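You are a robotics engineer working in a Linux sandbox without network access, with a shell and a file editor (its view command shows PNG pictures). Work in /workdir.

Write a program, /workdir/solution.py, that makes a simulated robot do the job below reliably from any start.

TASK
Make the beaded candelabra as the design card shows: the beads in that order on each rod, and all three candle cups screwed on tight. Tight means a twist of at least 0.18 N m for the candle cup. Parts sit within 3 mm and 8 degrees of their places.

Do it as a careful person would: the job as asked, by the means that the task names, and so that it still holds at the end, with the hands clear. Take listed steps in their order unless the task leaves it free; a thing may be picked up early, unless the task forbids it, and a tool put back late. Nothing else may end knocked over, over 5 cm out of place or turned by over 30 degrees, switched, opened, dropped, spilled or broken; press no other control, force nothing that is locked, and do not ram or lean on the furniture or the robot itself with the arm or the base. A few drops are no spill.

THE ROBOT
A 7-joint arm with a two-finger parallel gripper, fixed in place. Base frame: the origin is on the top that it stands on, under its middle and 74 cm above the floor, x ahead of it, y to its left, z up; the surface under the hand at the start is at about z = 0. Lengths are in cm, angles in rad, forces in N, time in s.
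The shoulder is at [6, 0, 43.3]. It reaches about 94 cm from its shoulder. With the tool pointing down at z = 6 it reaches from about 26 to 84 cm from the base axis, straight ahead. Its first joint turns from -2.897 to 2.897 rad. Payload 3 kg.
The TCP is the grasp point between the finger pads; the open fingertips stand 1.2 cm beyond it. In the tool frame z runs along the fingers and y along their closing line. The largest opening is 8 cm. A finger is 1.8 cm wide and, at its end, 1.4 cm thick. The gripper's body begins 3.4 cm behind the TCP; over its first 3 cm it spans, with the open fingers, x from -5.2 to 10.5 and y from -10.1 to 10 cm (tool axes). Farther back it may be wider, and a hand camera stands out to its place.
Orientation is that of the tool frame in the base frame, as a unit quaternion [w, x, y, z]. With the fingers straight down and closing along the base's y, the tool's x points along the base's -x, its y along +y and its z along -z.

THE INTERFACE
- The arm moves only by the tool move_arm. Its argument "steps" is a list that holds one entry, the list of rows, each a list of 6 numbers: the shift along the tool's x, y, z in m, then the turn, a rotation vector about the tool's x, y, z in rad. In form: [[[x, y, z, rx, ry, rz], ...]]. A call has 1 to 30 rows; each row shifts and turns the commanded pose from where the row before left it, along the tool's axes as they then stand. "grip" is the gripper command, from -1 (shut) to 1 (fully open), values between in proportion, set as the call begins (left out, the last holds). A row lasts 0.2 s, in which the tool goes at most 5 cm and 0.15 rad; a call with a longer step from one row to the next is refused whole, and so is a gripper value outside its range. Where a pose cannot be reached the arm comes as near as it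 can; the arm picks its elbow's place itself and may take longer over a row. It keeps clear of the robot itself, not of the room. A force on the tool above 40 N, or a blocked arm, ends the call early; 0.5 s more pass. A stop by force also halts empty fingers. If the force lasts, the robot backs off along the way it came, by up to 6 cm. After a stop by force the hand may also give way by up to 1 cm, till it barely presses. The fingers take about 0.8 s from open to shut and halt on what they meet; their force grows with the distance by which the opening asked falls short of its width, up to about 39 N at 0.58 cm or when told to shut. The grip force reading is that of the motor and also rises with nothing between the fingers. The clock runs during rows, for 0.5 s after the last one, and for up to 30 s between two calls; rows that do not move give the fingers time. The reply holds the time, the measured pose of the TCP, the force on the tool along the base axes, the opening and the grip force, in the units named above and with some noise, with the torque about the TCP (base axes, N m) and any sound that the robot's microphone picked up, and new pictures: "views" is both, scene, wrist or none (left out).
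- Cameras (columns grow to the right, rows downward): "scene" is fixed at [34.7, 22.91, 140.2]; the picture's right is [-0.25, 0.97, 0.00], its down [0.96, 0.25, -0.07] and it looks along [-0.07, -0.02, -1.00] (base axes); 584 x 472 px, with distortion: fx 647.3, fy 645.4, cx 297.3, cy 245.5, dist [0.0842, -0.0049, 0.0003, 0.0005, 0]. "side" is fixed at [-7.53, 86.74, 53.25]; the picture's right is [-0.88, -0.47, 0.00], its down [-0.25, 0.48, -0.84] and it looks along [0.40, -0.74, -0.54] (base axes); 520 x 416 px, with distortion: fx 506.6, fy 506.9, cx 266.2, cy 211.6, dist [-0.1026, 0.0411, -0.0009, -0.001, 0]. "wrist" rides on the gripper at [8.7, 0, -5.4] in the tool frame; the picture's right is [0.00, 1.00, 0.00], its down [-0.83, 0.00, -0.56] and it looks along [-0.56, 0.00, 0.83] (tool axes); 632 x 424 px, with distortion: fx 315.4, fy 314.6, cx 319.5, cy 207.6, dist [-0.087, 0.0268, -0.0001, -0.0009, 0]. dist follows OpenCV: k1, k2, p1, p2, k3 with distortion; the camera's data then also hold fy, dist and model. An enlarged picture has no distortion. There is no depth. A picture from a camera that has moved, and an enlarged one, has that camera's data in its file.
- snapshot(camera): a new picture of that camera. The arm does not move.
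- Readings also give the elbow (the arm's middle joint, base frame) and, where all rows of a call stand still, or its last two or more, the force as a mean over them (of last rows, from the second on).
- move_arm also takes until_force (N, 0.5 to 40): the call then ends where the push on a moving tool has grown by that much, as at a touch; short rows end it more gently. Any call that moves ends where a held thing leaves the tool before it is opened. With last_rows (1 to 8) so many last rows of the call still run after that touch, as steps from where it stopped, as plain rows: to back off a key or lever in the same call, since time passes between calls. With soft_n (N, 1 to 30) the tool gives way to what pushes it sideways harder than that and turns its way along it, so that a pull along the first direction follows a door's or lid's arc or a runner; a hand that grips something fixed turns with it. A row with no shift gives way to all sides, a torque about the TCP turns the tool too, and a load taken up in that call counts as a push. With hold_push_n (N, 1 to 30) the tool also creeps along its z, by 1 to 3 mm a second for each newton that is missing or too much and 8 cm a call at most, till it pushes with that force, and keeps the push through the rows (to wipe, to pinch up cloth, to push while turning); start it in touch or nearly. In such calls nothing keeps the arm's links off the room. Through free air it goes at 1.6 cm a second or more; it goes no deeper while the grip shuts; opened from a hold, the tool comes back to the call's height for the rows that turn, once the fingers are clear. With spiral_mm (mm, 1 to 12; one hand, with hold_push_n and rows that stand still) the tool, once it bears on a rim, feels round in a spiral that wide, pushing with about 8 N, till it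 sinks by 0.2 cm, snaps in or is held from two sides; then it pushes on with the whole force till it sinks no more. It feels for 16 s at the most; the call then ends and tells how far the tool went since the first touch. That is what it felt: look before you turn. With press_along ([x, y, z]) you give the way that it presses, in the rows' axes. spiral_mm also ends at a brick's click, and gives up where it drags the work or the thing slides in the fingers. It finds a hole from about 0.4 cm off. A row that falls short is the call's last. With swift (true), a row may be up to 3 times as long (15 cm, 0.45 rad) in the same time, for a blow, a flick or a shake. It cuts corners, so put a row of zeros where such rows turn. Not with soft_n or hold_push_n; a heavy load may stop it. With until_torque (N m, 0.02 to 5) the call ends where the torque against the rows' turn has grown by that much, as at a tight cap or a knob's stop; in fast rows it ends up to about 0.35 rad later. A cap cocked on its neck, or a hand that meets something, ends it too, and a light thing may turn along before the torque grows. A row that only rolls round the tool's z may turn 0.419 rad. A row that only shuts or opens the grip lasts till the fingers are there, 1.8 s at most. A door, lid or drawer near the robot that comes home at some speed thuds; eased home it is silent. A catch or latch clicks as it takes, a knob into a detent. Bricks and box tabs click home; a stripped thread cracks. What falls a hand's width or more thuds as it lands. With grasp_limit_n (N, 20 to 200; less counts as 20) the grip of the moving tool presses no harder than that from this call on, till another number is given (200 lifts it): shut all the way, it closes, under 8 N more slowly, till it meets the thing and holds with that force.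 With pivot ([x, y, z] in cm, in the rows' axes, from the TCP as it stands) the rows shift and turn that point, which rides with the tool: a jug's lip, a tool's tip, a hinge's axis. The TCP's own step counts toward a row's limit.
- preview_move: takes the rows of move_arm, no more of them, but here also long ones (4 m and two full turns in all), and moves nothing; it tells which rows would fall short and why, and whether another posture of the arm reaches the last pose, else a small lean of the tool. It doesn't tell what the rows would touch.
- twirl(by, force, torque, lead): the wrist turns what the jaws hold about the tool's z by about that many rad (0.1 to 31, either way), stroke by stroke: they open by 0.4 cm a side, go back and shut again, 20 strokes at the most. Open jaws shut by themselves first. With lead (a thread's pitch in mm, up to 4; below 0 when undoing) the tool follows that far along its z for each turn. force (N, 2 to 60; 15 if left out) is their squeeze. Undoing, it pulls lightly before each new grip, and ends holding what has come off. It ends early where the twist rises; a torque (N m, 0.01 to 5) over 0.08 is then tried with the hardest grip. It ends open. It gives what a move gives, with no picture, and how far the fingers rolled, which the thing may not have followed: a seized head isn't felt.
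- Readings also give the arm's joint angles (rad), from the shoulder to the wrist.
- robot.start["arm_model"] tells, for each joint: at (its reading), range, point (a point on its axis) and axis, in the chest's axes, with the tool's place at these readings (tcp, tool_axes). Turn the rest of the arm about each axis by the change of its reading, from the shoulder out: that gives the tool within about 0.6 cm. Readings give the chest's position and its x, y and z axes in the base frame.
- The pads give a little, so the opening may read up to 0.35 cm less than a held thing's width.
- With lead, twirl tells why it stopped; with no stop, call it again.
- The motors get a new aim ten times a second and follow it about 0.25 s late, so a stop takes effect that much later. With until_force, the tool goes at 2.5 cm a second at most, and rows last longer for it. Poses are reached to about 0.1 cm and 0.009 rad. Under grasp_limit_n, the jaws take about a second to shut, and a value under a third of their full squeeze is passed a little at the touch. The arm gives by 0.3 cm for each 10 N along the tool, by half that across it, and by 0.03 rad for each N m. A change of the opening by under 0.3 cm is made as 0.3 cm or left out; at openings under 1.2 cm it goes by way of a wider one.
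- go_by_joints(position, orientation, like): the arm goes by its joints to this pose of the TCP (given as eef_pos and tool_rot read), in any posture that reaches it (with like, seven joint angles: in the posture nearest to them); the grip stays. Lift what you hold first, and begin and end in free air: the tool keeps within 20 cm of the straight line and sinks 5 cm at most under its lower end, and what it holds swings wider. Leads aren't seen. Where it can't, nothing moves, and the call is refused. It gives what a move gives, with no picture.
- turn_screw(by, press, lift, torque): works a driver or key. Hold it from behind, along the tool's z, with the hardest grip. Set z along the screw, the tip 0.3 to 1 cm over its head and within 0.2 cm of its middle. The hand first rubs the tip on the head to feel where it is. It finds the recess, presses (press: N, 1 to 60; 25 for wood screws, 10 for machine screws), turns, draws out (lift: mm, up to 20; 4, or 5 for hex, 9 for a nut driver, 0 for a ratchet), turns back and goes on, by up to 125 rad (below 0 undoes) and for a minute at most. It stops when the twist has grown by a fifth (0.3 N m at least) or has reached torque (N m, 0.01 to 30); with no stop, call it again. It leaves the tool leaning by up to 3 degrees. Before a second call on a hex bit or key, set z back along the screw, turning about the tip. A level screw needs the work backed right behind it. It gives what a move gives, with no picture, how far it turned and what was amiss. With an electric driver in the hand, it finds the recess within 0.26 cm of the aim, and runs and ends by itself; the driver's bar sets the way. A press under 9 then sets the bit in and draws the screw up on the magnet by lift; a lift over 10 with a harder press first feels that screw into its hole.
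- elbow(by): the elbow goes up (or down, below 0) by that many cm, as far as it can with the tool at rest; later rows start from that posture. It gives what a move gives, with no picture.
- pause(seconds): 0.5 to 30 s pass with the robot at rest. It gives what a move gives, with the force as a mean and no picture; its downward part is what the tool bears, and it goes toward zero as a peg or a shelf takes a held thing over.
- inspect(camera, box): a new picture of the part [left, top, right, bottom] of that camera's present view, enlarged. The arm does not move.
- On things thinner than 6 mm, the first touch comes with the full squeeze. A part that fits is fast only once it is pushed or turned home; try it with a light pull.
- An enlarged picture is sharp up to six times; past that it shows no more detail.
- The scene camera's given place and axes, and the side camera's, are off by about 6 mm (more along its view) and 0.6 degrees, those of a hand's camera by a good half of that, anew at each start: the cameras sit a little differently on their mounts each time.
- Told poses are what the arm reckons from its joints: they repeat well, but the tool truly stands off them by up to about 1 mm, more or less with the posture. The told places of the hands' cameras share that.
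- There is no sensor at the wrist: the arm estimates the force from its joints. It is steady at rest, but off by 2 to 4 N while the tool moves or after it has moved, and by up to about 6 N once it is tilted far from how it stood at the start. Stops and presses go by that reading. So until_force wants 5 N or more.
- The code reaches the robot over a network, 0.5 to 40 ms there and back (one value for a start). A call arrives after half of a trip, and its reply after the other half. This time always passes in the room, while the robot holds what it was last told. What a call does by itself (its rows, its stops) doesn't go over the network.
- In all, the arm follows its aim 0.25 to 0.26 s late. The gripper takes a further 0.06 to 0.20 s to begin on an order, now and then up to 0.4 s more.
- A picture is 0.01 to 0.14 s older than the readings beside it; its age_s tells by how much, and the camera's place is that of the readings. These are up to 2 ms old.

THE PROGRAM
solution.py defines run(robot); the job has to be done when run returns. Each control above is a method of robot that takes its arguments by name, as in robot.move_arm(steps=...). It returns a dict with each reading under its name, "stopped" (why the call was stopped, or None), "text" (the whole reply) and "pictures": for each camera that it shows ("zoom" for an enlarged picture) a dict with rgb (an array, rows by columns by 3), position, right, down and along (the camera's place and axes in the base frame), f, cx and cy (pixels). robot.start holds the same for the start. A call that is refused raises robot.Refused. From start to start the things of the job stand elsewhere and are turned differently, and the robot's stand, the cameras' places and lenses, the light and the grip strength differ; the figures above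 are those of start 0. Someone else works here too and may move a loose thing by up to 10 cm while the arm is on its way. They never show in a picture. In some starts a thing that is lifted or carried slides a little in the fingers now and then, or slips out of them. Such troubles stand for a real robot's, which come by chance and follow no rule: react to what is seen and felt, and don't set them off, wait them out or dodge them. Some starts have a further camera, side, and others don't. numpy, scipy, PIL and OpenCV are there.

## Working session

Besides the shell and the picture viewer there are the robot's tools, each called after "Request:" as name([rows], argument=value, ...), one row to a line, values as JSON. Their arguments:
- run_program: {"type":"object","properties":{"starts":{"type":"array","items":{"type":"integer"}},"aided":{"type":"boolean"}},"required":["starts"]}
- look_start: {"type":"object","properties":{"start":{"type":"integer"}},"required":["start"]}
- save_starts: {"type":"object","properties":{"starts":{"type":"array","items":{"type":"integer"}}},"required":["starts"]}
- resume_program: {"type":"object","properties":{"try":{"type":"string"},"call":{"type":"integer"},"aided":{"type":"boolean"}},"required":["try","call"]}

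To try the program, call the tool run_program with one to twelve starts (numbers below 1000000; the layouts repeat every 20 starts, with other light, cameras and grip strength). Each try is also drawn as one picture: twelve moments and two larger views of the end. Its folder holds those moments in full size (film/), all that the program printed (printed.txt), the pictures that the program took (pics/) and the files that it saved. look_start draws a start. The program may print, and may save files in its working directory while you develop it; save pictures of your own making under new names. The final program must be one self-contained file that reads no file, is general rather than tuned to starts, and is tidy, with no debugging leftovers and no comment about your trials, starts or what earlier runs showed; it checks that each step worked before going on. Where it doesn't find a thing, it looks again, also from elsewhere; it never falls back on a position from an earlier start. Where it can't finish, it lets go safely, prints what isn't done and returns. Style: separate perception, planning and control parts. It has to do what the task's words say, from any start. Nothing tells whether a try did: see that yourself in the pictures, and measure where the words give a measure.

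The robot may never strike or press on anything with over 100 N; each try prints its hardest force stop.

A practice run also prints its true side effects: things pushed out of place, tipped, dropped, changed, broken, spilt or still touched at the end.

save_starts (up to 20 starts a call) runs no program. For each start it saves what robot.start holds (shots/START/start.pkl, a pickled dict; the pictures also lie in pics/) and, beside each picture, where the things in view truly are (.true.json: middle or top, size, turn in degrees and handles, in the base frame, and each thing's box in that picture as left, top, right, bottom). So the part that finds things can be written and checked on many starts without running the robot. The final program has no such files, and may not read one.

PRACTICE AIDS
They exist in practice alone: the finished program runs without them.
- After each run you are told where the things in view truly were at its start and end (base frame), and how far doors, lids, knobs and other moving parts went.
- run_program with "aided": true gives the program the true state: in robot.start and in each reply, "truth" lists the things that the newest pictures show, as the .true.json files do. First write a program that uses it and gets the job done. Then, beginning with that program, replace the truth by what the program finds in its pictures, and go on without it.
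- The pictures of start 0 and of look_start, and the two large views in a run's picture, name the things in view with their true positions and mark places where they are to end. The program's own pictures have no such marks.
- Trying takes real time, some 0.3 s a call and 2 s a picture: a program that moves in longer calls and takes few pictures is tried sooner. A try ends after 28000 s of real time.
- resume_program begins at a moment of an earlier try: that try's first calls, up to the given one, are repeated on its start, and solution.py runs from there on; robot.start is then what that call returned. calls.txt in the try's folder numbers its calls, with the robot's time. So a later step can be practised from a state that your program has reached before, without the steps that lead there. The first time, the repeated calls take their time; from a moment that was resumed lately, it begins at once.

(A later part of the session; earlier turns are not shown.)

```bash
cd /workdir && wc -l src/*.py && cat src/00_head.py src/10_facts.py src/60_arm.py
```

```text
   80 src/00_head.py
  117 src/10_facts.py
   82 src/20_views.py
  251 src/25_survey.py
  192 src/30_fit.py
   82 src/40_arm_model.py
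  104 src/45_world.py
  253 src/50_plans.py
  148 src/60_arm.py
  412 src/70_job.py
 1721 total
"""Builds the beaded candelabra: threads the beads on the three rods and screws the cups on.

Lengths are in cm and angles in rad, in the base frame unless a name says otherwise.
The file has four parts: the facts of the job, perception, planning and control.
"""
from copy import copy
from dataclasses import dataclass, field
from functools import lru_cache

import cv2
import numpy as np
from scipy.optimize import least_squares
from scipy.spatial.transform import Rotation

UP = np.array([0.0, 0.0, 1.0])


def unit(v):
    v = np.asarray(v, float)
    return v / np.maximum(np.linalg.norm(v, axis=-1, keepdims=True), 1e-9)


def turn(vector):
    return Rotation.from_rotvec(vector).as_matrix()


def turn_onto(a, b):
    """The smallest rotation that takes direction a to direction b."""
    return turn(unit(np.cross(a, b)) * angle_between(a, b))


def angle_between(a, b):
    return np.arccos(np.clip(np.sum(unit(a) * unit(b), -1), -1, 1))


def turn_between(axes, others):
    """The angle of the rotation from one frame to another."""
    return np.arccos(np.clip((np.sum(axes * others, (-1, -2)) - 1) / 2, -1, 1))


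def across(axis):
    """Two unit vectors at right angles to the axis and to each other."""
    first = unit(np.cross(axis, [0.377, 0.924, 0.061]))
    return first, np.cross(axis, first)


def spread_directions(count):
    """Unit vectors spread evenly over the sphere, the upper half first."""
    i = np.arange(count)
    z = 1 - 2 * i / (count - 1)
    r = np.sqrt(1 - z * z)
    return np.column_stack([r * np.cos(2.39996 * i), r * np.sin(2.39996 * i), z])


def ramp(value, low, high):
    return np.clip((value - low) / (high - low), 0, 1)


@dataclass
class Pose:
    """A place of the tool; the columns of `axes` are its x, y and z."""
    position: np.ndarray
    axes: np.ndarray

    def to_base(self, local):
        return self.position + np.asarray(local) @ self.axes.T

    def to_tool(self, points):
        return (points - self.position) @ self.axes

    def moved(self, shift):
        return Pose(self.position + shift, self.axes)

    def raised_to(self, height):
        return self.moved(UP * max(height - self.position[2], 0))

    def turned(self, local_vector):
        return Pose(self.position, self.axes @ turn(local_vector))


# ======================================================================================
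# The job: its parts and their sizes
# ======================================================================================

@dataclass(frozen=True)
class Shape:
    """A turned part. Heights run along its axis from its middle, where it is gripped."""
    radius: float       # where it is gripped
    below: float        # from the middle to the lower end
    above: float        # from the middle to the upper end
    outline: tuple      # (radius, height) points of its convex profile
    rings: tuple        # sharp circular edges: (radius, height, facing, weight)

    @property
    def widest(self):
        return max(r for r, _ in self.outline)

    @property
    def profile(self):
        """The outline with the rim of the lower end."""
        return np.array(self.outline + ((0.7, -self.below),))

    def depth(self, upness):
        """How far it reaches below its middle when its axis has this upward part."""
        upness = np.asarray(upness)[..., None]
        radii, heights = self.profile.T
        return np.max(radii * np.sqrt(np.maximum(1 - upness ** 2, 0)) - heights * upness, -1)


def bead_shape(radius, half, flat):
    h = np.linspace(-half, half, 25)
    r = np.sqrt(radius ** 2 - (radius ** 2 - flat ** 2) * (h / half) ** 2)
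    edges = ((0.27, half - 0.08, 0.7), (0.37, half, 0.4), (flat, half, 0.5))
    rings = tuple((a, s * b, s, w) for s in (1, -1) for a, b, w in edges)
    return Shape(radius, half, half, tuple(zip(r, h)), rings)


ROUND = bead_shape(1.478, 1.25, 0.82)
SHAPES = {
    "gold": bead_shape(1.138, 0.45, 0.92),
    "purple": bead_shape(1.583, 0.55, 1.09),
    "blue": bead_shape(1.187, 1.3, 0.79),
    "teal": ROUND,
    "green": ROUND,
    "cup": Shape(1.29, 2.3, 1.1, ((2.18, -1.2), (2.18, -1.1), (1.29, 1.1)),
                 ((2.18, -1.1, 1, 1.0), (1.29, 1.1, 1, 1.0), (1.09, 1.1, 1, 1.0))),
}

BASE_SIZE, BASE_TOP = (25.0, 8.4), 2.6
MAT_SIZE, MAT_TOP = (20.4, 20.4), 0.8
ROD_PLACES, ROD_TIPS = (-8.5, 0.0, 8.5), (10.4, 15.1, 10.4)
ROD_RADIUS, DOME_RADIUS = 0.247, 0.23
THREAD_END, THREAD_PITCH, CUP_TRAVEL = 1.45, 0.1, 0.4

OUTER_BEADS = ("gold", "teal", "blue", "gold")
MIDDLE_BEADS = ("gold", "green", "purple", "blue", "purple", "green", "gold")
DESIGN = (OUTER_BEADS, MIDDLE_BEADS, OUTER_BEADS)


@dataclass(eq=False)
class Part:
    kind: str
    centre: np.ndarray
    score: float = 1.0
    axis: np.ndarray = field(default_factory=UP.copy)      # taken as upright till it is seen from close by


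@dataclass(eq=False)
class Rod:
    name: str
    design: tuple
    tip: np.ndarray
    beads: int = 0              # how many of its beads are on it
    has_cup: bool = False
    turned: float = 0.0         # how far its cup has been screwed on
    seated: bool = False
    tight: bool = False

    def seat(self, count):
        """The point of the rod's axis on top of so many beads."""
        return np.append(self.tip[:2], BASE_TOP + sum(2 * SHAPES[kind].above for kind in self.design[:count]))

    @property
    def bare(self):
        return self.tip[2] - self.seat(self.beads)[2]

    @property
    def top_part(self):
        """The next bead where it belongs or, when all are on, the cup where it is by now."""
        kind = (self.design + ("cup",))[self.beads]
        proud = max(CUP_TRAVEL - self.turned * THREAD_PITCH / (2 * np.pi), 0) if kind == "cup" else 0
        return Part(kind, self.seat(self.beads) + (SHAPES[kind].below + proud) * UP)


@dataclass
class Slab:
    """A flat rectangular thing on the table: the base or a mat."""
    centre: np.ndarray
    yaw: float
    size: tuple
    top: float
    score: float = 0.0

    @property
    def along(self):
        return np.array([np.cos(self.yaw), np.sin(self.yaw)])

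    def outside(self, xy):
        """How far points lie outside the outline; negative inside."""
        d = xy - self.centre
        lengthwise, sideways = d @ self.along, d @ [-self.along[1], self.along[0]]
        return np.maximum(np.abs(lengthwise) - self.size[0] / 2, np.abs(sideways) - self.size[1] / 2)


STAND = Slab(np.array([-10.0, 4.2]), 0.0, (50.0, 35.4), 10.2)      # the plate that the arm stands on


# ======================================================================================
# Control
# ======================================================================================

STILL = [0.0] * 6
TOUCH_N, BUMP_N, STRAIN_N = 6, 9, 14
LIGHT_GRIP_N, HARD_GRIP_N = 20, 200


class Setback(Exception):
    """A step did not work. The job goes on after a fresh look at the table."""


class Arm:
    """The robot's controls in terms of poses. Rows start from the commanded pose, kept in `aim`."""

    def __init__(self, robot):
        self.robot, self.reading = robot, robot.start
        self.aim, self.shut = self.pose, False

    @property
    def pose(self):
        turned = Rotation.from_quat(np.roll(self.reading["tool_rot"], -1))
        return Pose(np.array(self.reading["eef_pos"], float), turned.as_matrix())

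    @property
    def joints(self):
        return np.array(self.reading["joint angles"], float)

    @property
    def holding(self):
        return self.shut and self.reading["finger_gap"] > 0.5

    def run(self, rows, **options):
        self.reading = self.robot.move_arm(steps=[rows], **options)
        return not self.reading["stopped"]

    @staticmethod
    def rows(start, goal, step, angle=0.1):
        shift = goal.position - start.position
        spin = Rotation.from_matrix(start.axes.T @ goal.axes).as_rotvec()
        count = int(max(1, np.ceil(np.linalg.norm(shift) / step), np.ceil(np.linalg.norm(spin) / angle)))
        return [[*map(float, shift @ start.axes @ turn(spin * i / count) / count / 100), *map(float, spin / count)]
                for i in range(count)]

    def can_reach(self, *poses):
        """Whether straight moves lead through these poses."""
        rows = [row for a, b in zip((self.aim, *poses), poses) for row in self.rows(a, b, 20)]
        return len(rows) <= 30 and "would fall short" not in self.robot.preview_move(steps=[rows])

    def move(self, goal, step=3.0, angle=0.1, **options):
        """Goes straight to a pose, by `step` cm and `angle` rad a row. Tells whether it got there."""
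        start, rows = self.aim, self.rows(self.aim, goal, step, angle)
        arrived = all(self.run(rows[i:i + 30], **options) for i in range(0, len(rows), 30))
        if not arrived:
            way = unit(goal.position - start.position)
            on_line = start.moved(way * ((self.pose.position - start.position) @ way))
            goal = on_line if "row's line" in self.reading["stopped"] else self.pose
        self.take_aim(goal)
        return arrived

    def take_aim(self, expected):
        pose = self.pose
        near = np.linalg.norm(pose.position - expected.position) < 0.35
        self.aim = expected if near and turn_between(pose.axes, expected.axes) < 0.03 else pose

    def creep(self, goal, way, halts):
        """Comes up to a pose from the side `way`, taking out the arm's own error at each halt."""
        correction = np.zeros(3)
        for distance in halts:
            wanted = goal.moved(distance * way)
            if not self.move(wanted.moved(correction), 0.5 if distance > 1.0 else 0.2, until_force=TOUCH_N):
                return False
            correction = self.aim.position - self.pose.position
        return True

    def swing(self, goal, joints):
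        """Goes to a pose by turning the joints evenly, in short hops. Tells whether it got there."""
        path = np.linspace(self.joints, joints, int(np.abs(joints - self.joints).max() / 0.8) + 2)[1:]
        poses = [*map(Pose, *forward_kinematics(path)[:2])][:-1] + [goal]
        for pose, like in zip(poses, path):
            try:
                self.reading = self.robot.go_by_joints(
                    position=pose.position.tolist(), like=like.tolist(),
                    orientation=np.roll(Rotation.from_matrix(pose.axes).as_quat(), 1).tolist())
            except self.robot.Refused:
                return False
            self.take_aim(pose)
            if self.reading["stopped"]:
                return False
        return True

    def settle(self):
        self.run([STILL])

    def open(self, opening):
        self.shut = False
        self.run([STILL], grip=float(min(opening / 4 - 1, 1)))

    def close(self, force=LIGHT_GRIP_N):
        self.shut = True
        self.run([STILL], grip=-1, grasp_limit_n=force)

    def screw(self, angle, speed, torque=None):
        """Rolls along the thread. Returns how far it got, and whether the twist rose by the torque."""
        start = self.aim
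        goal = start.turned(angle * TOOL_Z).moved(-angle * THREAD_PITCH / (2 * np.pi) * UP)
        if self.move(goal, angle=speed, until_force=STRAIN_N, **({"until_torque": torque} if torque else {})):
            return angle, False
        if "torque" not in self.reading["stopped"]:
            raise Setback("the hand was stopped while it turned a cup: " + self.reading["stopped"])
        return turn_between(start.axes, self.aim.axes), True


class Camera:
    """The hand camera, with its colours and its mount as learnt from the first pictures."""

    def __init__(self, arm):
        self.arm, self.palette, self.mount = arm, None, np.zeros(6)
        self.last = self.last_pose = None

    def picture(self):
        self.arm.settle()
        self.last, self.last_pose = self.arm.robot.snapshot(camera="wrist")["pictures"]["wrist"], self.arm.pose
        return self.last

    def box(self, point, radius):
        """The part of the present view that shows a ball, or None if it is out of view."""
        view, point = View(self.last, self.mount), self.last_pose.to_base(self.arm.pose.to_tool(point))
        if view.depth(point) < 0.6 * np.linalg.norm(point - view.origin):
            return None
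        pixel, half = view.project(point), max(radius * view.focal[0] / view.depth(point), 35)
        size, halves = np.array(view.rgb.shape[1::-1]) - 1, np.array([1.5, 1]) * half
        if np.any(pixel < 0.6 * half) or np.any(pixel > size - 0.6 * half):
            return None
        corner = np.clip(pixel - halves, 0, np.maximum(size - 2 * halves, 0))
        return [*corner.tolist(), *np.minimum(corner + 2 * halves, size).tolist()]

    def zoom(self, point, radius, kind=None):
        """An enlarged picture of a place, made ready for fitting."""
        self.arm.settle()
        box = self.box(point, radius)
        if box is None:
            raise Setback("the place to look at is out of view")
        view = View(self.arm.robot.inspect(camera="wrist", box=box)["pictures"]["zoom"], self.mount)
        return Evidence(view, point, self.palette.classes(view.rgb)[kind] if kind else None)
```

```bash
cd /workdir && cat src/70_job.py
```

```text
ALL_AXES = spread_directions(500)
SURE_SPOT, SURE_PART, SURE_ROD = 0.45, 1.0, 0.15      # least scores at which a thing counts as seen
ENGAGED = 0.5           # how deep a rod has to be in a bead for the bead to slide down it
SEAT_TORQUE, TIGHT_TORQUE = 0.2, 0.3
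FULL_TURN = 2 * np.pi * CUP_TRAVEL / THREAD_PITCH
MOST_SETBACKS = 20


class Job:
    def __init__(self, robot):
        self.arm = Arm(robot)
        self.camera = Camera(self.arm)
        self.world = self.hold = None
        self.rods = [Rod(name, design, np.array([0, 0, tip]))
                     for name, design, tip in zip(("first outer", "middle", "second outer"), DESIGN, ROD_TIPS)]
        self.trouble = []       # places where a part was not found or not got
        self.unchecked = None   # a rod that may have got a part which has not been seen on it

    # ---------------------------------------------------------------- the order of work

    def work(self):
        """Beads first, then cups; the outer rods before the middle one, which is taller."""
        rods = [self.rods[i] for i in (0, 2, 1)]
        for _ in range(MOST_SETBACKS):
            try:
                self.let_go()
                self.survey()
                if self.unchecked:
                    self.count_top_part(self.unchecked)
                    self.unchecked = None
                for rod in rods:
                    while rod.beads < len(rod.design):
                        self.add_part(rod)
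                for rod in rods:
                    if not rod.has_cup:
                        self.add_part(rod)
                    if not rod.tight:
                        self.tighten(rod)
                return
            except Setback as setback:
                print("Setback:", setback)

    def left_to_do(self):
        for rod in self.rods:
            if rod.beads < len(rod.design):
                yield f"the {rod.name} rod lacks the beads {', '.join(rod.design[rod.beads:])}"
            if not rod.tight:
                yield f"the cup of the {rod.name} rod is not {'tight' if rod.has_cup else 'on'}"

    def let_go(self):
        """Puts down what is held and lifts the empty hand clear."""
        if self.arm.holding and self.hold:
            try:
                self.set_down()
            except Setback as setback:
                print("Setback:", setback)
        if self.arm.shut:
            self.arm.open(self.arm.reading["finger_gap"] + 1)
        self.hold = None
        self.arm.move(self.arm.aim.raised_to(32))

    # ---------------------------------------------------------------- getting about

    def check_hold(self):
        if self.hold and not self.arm.holding:
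            kind, self.hold = self.hold.kind, None
            raise Setback(f"the {kind} part has left the fingers")

    def go(self, pose):
        """A straight move through free air, which feels its way where it is low."""
        low = min(pose.position[2], self.arm.aim.position[2]) < self.world.transit_height - 0.5
        arrived = self.arm.move(pose, 2.0, **({"until_force": BUMP_N} if low else {}))
        self.check_hold()
        if not arrived:
            raise Setback("the hand was stopped on its way: " + self.arm.reading["stopped"])

    def lift(self, height=0.0):
        """Goes straight up to the height of transit, feeling its way at first."""
        self.go(self.arm.aim.moved(2.5 * UP))
        self.arm.move(self.arm.aim.raised_to(max(height, self.world.transit_height)))
        self.check_hold()

    def come_to(self, plan, pose):
        """Brings the hand to a pose from which a plan's pose is in reach. Tells whether it could."""
        arm = self.arm
        if np.linalg.norm((pose.position - arm.aim.position)[:2]) < 8 and turn_between(pose.axes, arm.aim.axes) < 0.45:
            share = np.linspace(0, 1, 8)[1:, None]
            spin = Rotation.from_matrix(arm.aim.axes.T @ pose.axes).as_rotvec()
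            room = path_clearance(self.world, arm.aim.position + share * (pose.position - arm.aim.position),
                                  arm.aim.axes @ turn(share * spin))
            if room > 0.3 and arm.can_reach(pose, plan.pose):
                self.go(pose)
                return True
        first, last, joints = plan_transit(self.world, arm.aim, arm.joints, pose, plan.joints)
        arm.move(first)
        self.check_hold()
        arrived = arm.swing(last, joints)
        self.check_hold()
        if not arrived or not arm.can_reach(pose, plan.pose):
            return False
        self.go(pose)
        return True

    def approach(self, planner, station, refused, what):
        """Plans, and goes to the plan's station; plans anew where the arm cannot follow."""
        for _ in range(10):
            plan = planner(self.arm.joints, refused)
            if plan is None:
                break
            if self.come_to(plan, station(plan.pose)):
                return plan
            refused.append(plan)
        raise Setback(f"there is no way to {what}")

    def look_down_on(self, point, radius, kind):
        """An enlarged picture from where the hand is or, if that shows nothing, from above."""
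        if self.camera.box(point, radius) is None:
            self.approach(lambda now, refused: plan_look(self.world, point, now, refused), lambda pose: pose, [],
                          "look at a place")
        return self.camera.zoom(point, radius, kind)

    # ---------------------------------------------------------------- finding things

    def survey(self):
        """Looks over the whole table and makes a new model of it."""
        self.arm.open(8)
        pictures = []
        for pose in survey_poses():
            joints = inverse_kinematics(pose)
            if self.arm.swing(pose, joints[np.argmin(np.abs(joints[:, [2, 4]]).sum(1))]):
                pictures.append(self.camera.picture())
        self.world = self.interpret(pictures)

    def interpret(self, pictures):
        camera = self.camera
        camera.palette = Palette([p["rgb"] for p in pictures])
        camera.mount, points = calibrate(pictures, camera.palette)
        survey = Survey([View(p, camera.mount) for p in pictures], camera.palette)
        mats = find_slabs(survey, MAT_SIZE, MAT_TOP, 2)
        base, = find_slabs(survey, BASE_SIZE, BASE_TOP, 1, mats)
        if self.world and base.along @ self.world.base.along < 0:
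            base.yaw += np.pi
        for rod, place in zip(self.rods, ROD_PLACES):
            rod.tip[:2] = base.centre + place * base.along
        card = find_card(points)
        parts = self.likely_parts(find_parts(survey, base, mats, card))
        return World(base, mats, card, map_clutter(survey, [base, *mats], parts, card), parts, self.rods)

    def troubles_at(self, part):
        return sum(np.linalg.norm((part.centre - place)[:2]) < 1.5 for place in self.trouble)

    def likely_parts(self, spots):
        """The clear spots, and as many doubtful ones as it takes to make up the numbers."""
        wanted = [kind for rod in self.rods for kind in rod.design[rod.beads:] + ("cup",) * (not rod.has_cup)]
        parts = []
        for spot in spots:
            lacking = sum(p.kind == spot.kind for p in parts) < wanted.count(spot.kind)
            if spot.score > SURE_SPOT or lacking and not self.troubles_at(spot):
                parts.append(spot)
        return parts

    def examine(self, part, evidence):
        """Takes one more close picture of a part and finds its pose on all of them."""
        shape = SHAPES[part.kind]
        span = 0.4 if evidence else 0.9
        evidence.append(self.camera.zoom(part.centre, shape.widest + span + 0.5, part.kind))
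        fit = fit_part(part.kind, evidence[-2:], part.centre, ALL_AXES[:None if part.kind == "cup" else 250], span)
        if fit.score < SURE_PART:
            raise Setback(f"the {part.kind} part is not where it was")
        part.centre, part.axis = fit.centre, fit.axis if part.kind == "cup" else fit.axis * np.sign(fit.axis[2])
        if angle_between(part.axis, UP) < 0.12:
            part.axis = UP
        low, high = self.world.resting_heights(part)
        if part.centre[2] < high + 0.35:
            part.centre = triangulate(fit.sightings, np.clip(part.centre[2], low, high))

    def examine_hold(self):
        """Finds how the held part sits now."""
        hold, pose = self.hold, self.arm.pose
        centre, axis = pose.to_base(hold.centre), pose.axes @ hold.axis
        evidence = [self.camera.zoom(centre, SHAPES[hold.kind].widest + 0.9, hold.kind)]
        self.check_hold()
        fit = fit_part(hold.kind, evidence, centre, ALL_AXES[angle_between(ALL_AXES, axis) < 1.6], 0.6)
        if fit.score < SURE_PART:
            raise Setback(f"the {hold.kind} part cannot be made out between the fingers")
        self.hold = Hold.of(hold.kind, self.arm.pose, fit.centre_near(centre), fit.axis)

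    def sight_rod(self, rod, span):
        sighting, score = fit_rod(self.camera.zoom(rod.tip - 0.6 * UP, span + 1.1), rod, span)
        if score < SURE_ROD:
            raise Setback(f"the {rod.name} rod is not where it was")
        return sighting

    # ---------------------------------------------------------------- taking and leaving

    def fetch(self, kind):
        """Ends holding a part of that kind so that it can go on a rod."""
        parts = [p for p in self.world.parts if p.kind == kind]
        if not parts:
            raise Setback(f"no {kind} part is to be seen")
        part = min(parts, key=lambda p: 30 * self.troubles_at(p) + self.world.base.outside(p.centre[:2]))
        for _ in range(4):
            try:
                self.pick(part)
            except Setback:
                self.trouble.append(part.centre)
                raise
            self.examine_hold()
            if self.hold.threadable:
                return
            part = self.set_down()
        raise Setback(f"the {kind} part will not stand upright")

    def study(self, part, refused):
        """Looks at a part from high and from low, and ends just above the grasp that it returns."""
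        world, evidence, what = self.world, [], f"grip the {part.kind} part"

        def first_plan(now, refused):
            return plan_grasp(world, part, now, refused) or plan_look(world, part.centre, now, refused)

        def next_plan(now, refused):
            return plan_grasp(world, part, now, refused, self.arm.aim)

        self.approach(first_plan, lambda pose: pose.raised_to(world.transit_height), refused, what)
        self.examine(part, evidence)
        for _ in range(4):
            self.approach(next_plan, lambda pose: pose.moved(4.5 * UP), refused, what)
            self.examine(part, evidence)
            plan = next_plan(self.arm.joints, refused)
            if plan and turn_between(plan.pose.axes, self.arm.aim.axes) < 0.2:
                return plan.pose
        raise Setback(f"there is no way to {what}")

    def pick(self, part):
        arm, refused = self.arm, []
        for _ in range(4):
            arm.open(grasp_opening(part.kind))
            grasp = self.study(part, refused)
            closing = grasp.axes[:, 1]
            way = unit(UP - closing * closing[2])
            if not arm.creep(grasp, way, (3.2, 1.1, 0.0)):
                arm.move(arm.aim.moved(0.1 * way))
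            hold = Hold.of(part.kind, arm.pose, part.centre, part.axis)
            if np.linalg.norm(arm.pose.position - grasp.position) < 0.5 and hold.centre[2] < FINGER_REACH - 0.15:
                arm.close()
                hold.centre[1] = 0
                arm.move(arm.aim.moved(1.5 * way), 0.5)
                if arm.holding:
                    self.hold = hold
                    self.world.parts.remove(part)
                    self.lift()
                    return
                arm.open(grasp_opening(part.kind))
            refused.append(Plan(grasp))
            arm.move(arm.aim.moved(4 * way))
        raise Setback(f"the fingers do not get hold of the {part.kind} part")

    def set_down(self):
        """Puts the held part on a free spot and returns it as a loose part."""
        arm, hold, near = self.arm, self.hold, self.arm.aim.position
        plan = self.approach(lambda now, refused: plan_set_down(self.world, hold, near, now, refused),
                             lambda pose: pose.moved(3 * UP), [], f"put the {hold.kind} part down")
        arm.creep(plan.pose, UP, (1.1, 0.0))
        self.check_hold()
        centre = arm.pose.to_base(hold.centre)
        part = Part(hold.kind, np.append(centre[:2], self.world.floor(centre) + SHAPES[hold.kind].below))
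        self.release(hold.kind)
        self.world.parts.append(part)
        return part

    def release(self, kind, height=0.0):
        self.arm.open(grasp_opening(kind) + 0.3)
        self.hold = None
        self.lift(height)

    # ---------------------------------------------------------------- at the rods

    def line_up(self, rod, refused):
        """Measures the rod and the held part. Returns the pose with the hole on the tip, and the depth to go."""
        def seeing(pose, tip):
            return Pose(rod.tip - pose.axes @ tip, pose.axes)

        for _ in range(3):
            plan = self.approach(lambda now, refused: plan_threading(self.world, rod, self.hold, now, refused),
                                 lambda pose: seeing(pose, ROD_VIEWS[0]), refused, f"reach the {rod.name} rod")
            depth, height = rod.tip[2] - plan.pose.to_base(self.hold.mouth)[2], rod.tip[2]
            sightings = [self.sight_rod(rod, 0.7)]
            rod.tip[:2] = triangulate(sightings, height, 1.0)[:2]
            self.go(seeing(plan.pose, ROD_VIEWS[1]))
            sightings.append(self.sight_rod(rod, 0.35))
            tip = triangulate(sightings, height, 1.0)
            rod.tip[:2] = tip[:2]
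            self.examine_hold()
            if not self.hold.threadable:
                raise Setback(f"the {self.hold.kind} part has turned in the fingers")
            if angle_between(plan.pose.axes @ self.hold.axis, UP) < 0.12:
                axes = turn_onto(plan.pose.axes @ self.hold.axis, UP) @ plan.pose.axes
                return Pose(tip - axes @ self.hold.mouth, axes), depth
        raise Setback(f"the {self.hold.kind} part keeps turning in the fingers")

    def put_on_rod(self, rod, enough):
        """Lowers the held part till the rod is deep enough in its hole."""
        arm, refused = self.arm, []
        for _ in range(4):
            onto, depth = self.line_up(rod, refused)
            self.go(onto.moved(3 * UP))
            arm.creep(onto, UP, (1.5, 0.5, -depth))
            self.check_hold()
            if onto.position[2] - arm.pose.position[2] > enough:
                return
            self.go(arm.aim.moved(4 * UP))
            refused.append(Plan(onto))
        raise Setback(f"the {self.hold.kind} part does not go on the {rod.name} rod")

    def see_top_part(self, rod):
        """The rod's next bead, or its cup, if it is seen upright in its place."""
        part = rod.top_part
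        fit = fit_part(part.kind, [self.look_down_on(part.centre, SHAPES[part.kind].widest + 0.8, part.kind)],
                       part.centre, UP[None], 0.5)
        if fit.score > SURE_PART and abs(fit.centre[2] - part.centre[2]) < 0.7:
            return Part(part.kind, triangulate(fit.sightings, part.centre[2]), fit.score, fit.axis)
        return None

    def count_top_part(self, rod):
        part = self.see_top_part(rod)
        if part and part.kind == "cup":
            rod.has_cup = True
        elif part:
            rod.beads += 1
        return bool(part)

    def add_part(self, rod):
        """Threads the rod's next bead or, after the last, starts its cup on the thread."""
        kind = rod.top_part.kind
        self.fetch(kind)
        self.unchecked = rod
        self.put_on_rod(rod, ENGAGED if kind != "cup" else 0.3)
        if kind == "cup":
            self.hold, self.unchecked, rod.has_cup = None, None, True
            rod.turned += self.arm.screw(HALF_STROKE, 0.1)[0]
        self.release(kind, rod.tip[2] + 6)
        if kind != "cup" and not self.count_top_part(rod):
            raise Setback(f"the {kind} bead is not to be seen on the {rod.name} rod")
        self.unchecked = None

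    # ---------------------------------------------------------------- screwing the cups on

    def reach_cup(self, rod):
        """Lowers the open fingers round the rod's cup. Returns the pose about which they roll."""
        arm, refused = self.arm, []
        arm.open(grasp_opening("cup") + 0.3)
        for _ in range(5):
            plan = self.approach(lambda now, refused: plan_turning(self.world, rod, now, refused),
                                 lambda pose: pose.moved(4 * UP), refused, f"reach the {rod.name} cup")
            cup = self.see_top_part(rod)
            if cup is None:
                rod.has_cup, rod.turned, rod.seated, self.unchecked = False, 0.0, False, rod
                raise Setback(f"the cup is not to be seen on the {rod.name} rod")
            rod.tip[:2] = cup.centre[:2]
            middle = Pose(np.append(cup.centre[:2], plan.pose.position[2]), plan.pose.axes)
            if arm.can_reach(middle, *self.stroke(middle)) and arm.creep(middle, UP, (2.5, 0.0)):
                return arm.aim
            refused.append(plan)
            self.lift()
        raise Setback(f"there is no room to turn the {rod.name} cup")

    @staticmethod
    def stroke(middle):
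        return middle.turned(-HALF_STROKE * TOOL_Z), middle.turned(HALF_STROKE * TOOL_Z)

    def turn_cup(self, rod, middle):
        """One stroke, with a light grip till the cup meets the beads. Tells whether it hardly moved."""
        arm, firm = self.arm, rod.seated
        if not arm.move(self.stroke(middle)[0], angle=0.25, until_force=BUMP_N):
            raise Setback("the hand was stopped while it rolled back")
        pull = -arm.pose.position
        arm.close(HARD_GRIP_N if firm else LIGHT_GRIP_N)
        pull += arm.pose.position
        if not arm.holding:
            raise Setback(f"the {rod.name} cup is not between the fingers")
        angle, halted = arm.screw(2 * HALF_STROKE, *((0.05, TIGHT_TORQUE) if firm else (0.15, SEAT_TORQUE)))
        if firm and halted:
            arm.screw(0.1, 0.05)        # takes up what the hand springs back after a stop
        rod.turned += angle
        rod.seated = firm or rod.turned > FULL_TURN + 2 or halted and rod.turned > FULL_TURN - 6
        pull += arm.pose.position
        arm.open(grasp_opening("cup"))
        middle.position[:2] += 0.6 * (pull - arm.pose.position)[:2]
        return firm and halted and angle < 0.3

    def tighten(self, rod):
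        """Screws the cup down till two strokes in a row with the hardest grip meet the full torque at once."""
        arm, middle, stiff = self.arm, None, 0
        while stiff < 2:
            if rod.turned > 2 * FULL_TURN:
                rod.turned, rod.seated = FULL_TURN / 2, False
                raise Setback(f"the {rod.name} cup turns without end")
            if middle is None:
                middle, posture = self.reach_cup(rod), arm.joints
            stiff = stiff + 1 if self.turn_cup(rod, middle) else 0
            if np.abs(arm.joints - posture)[:6].max() > 0.8 or not arm.can_reach(*self.stroke(middle)):
                middle = self.lift()
        rod.tight = True
        self.lift(rod.tip[2] + 7)


def run(robot):
    job = Job(robot)
    job.work()
    job.let_go()
    undone = list(job.left_to_do())
    print("Not done: " + "; ".join(undone) if undone else "The candelabra is complete.")
```

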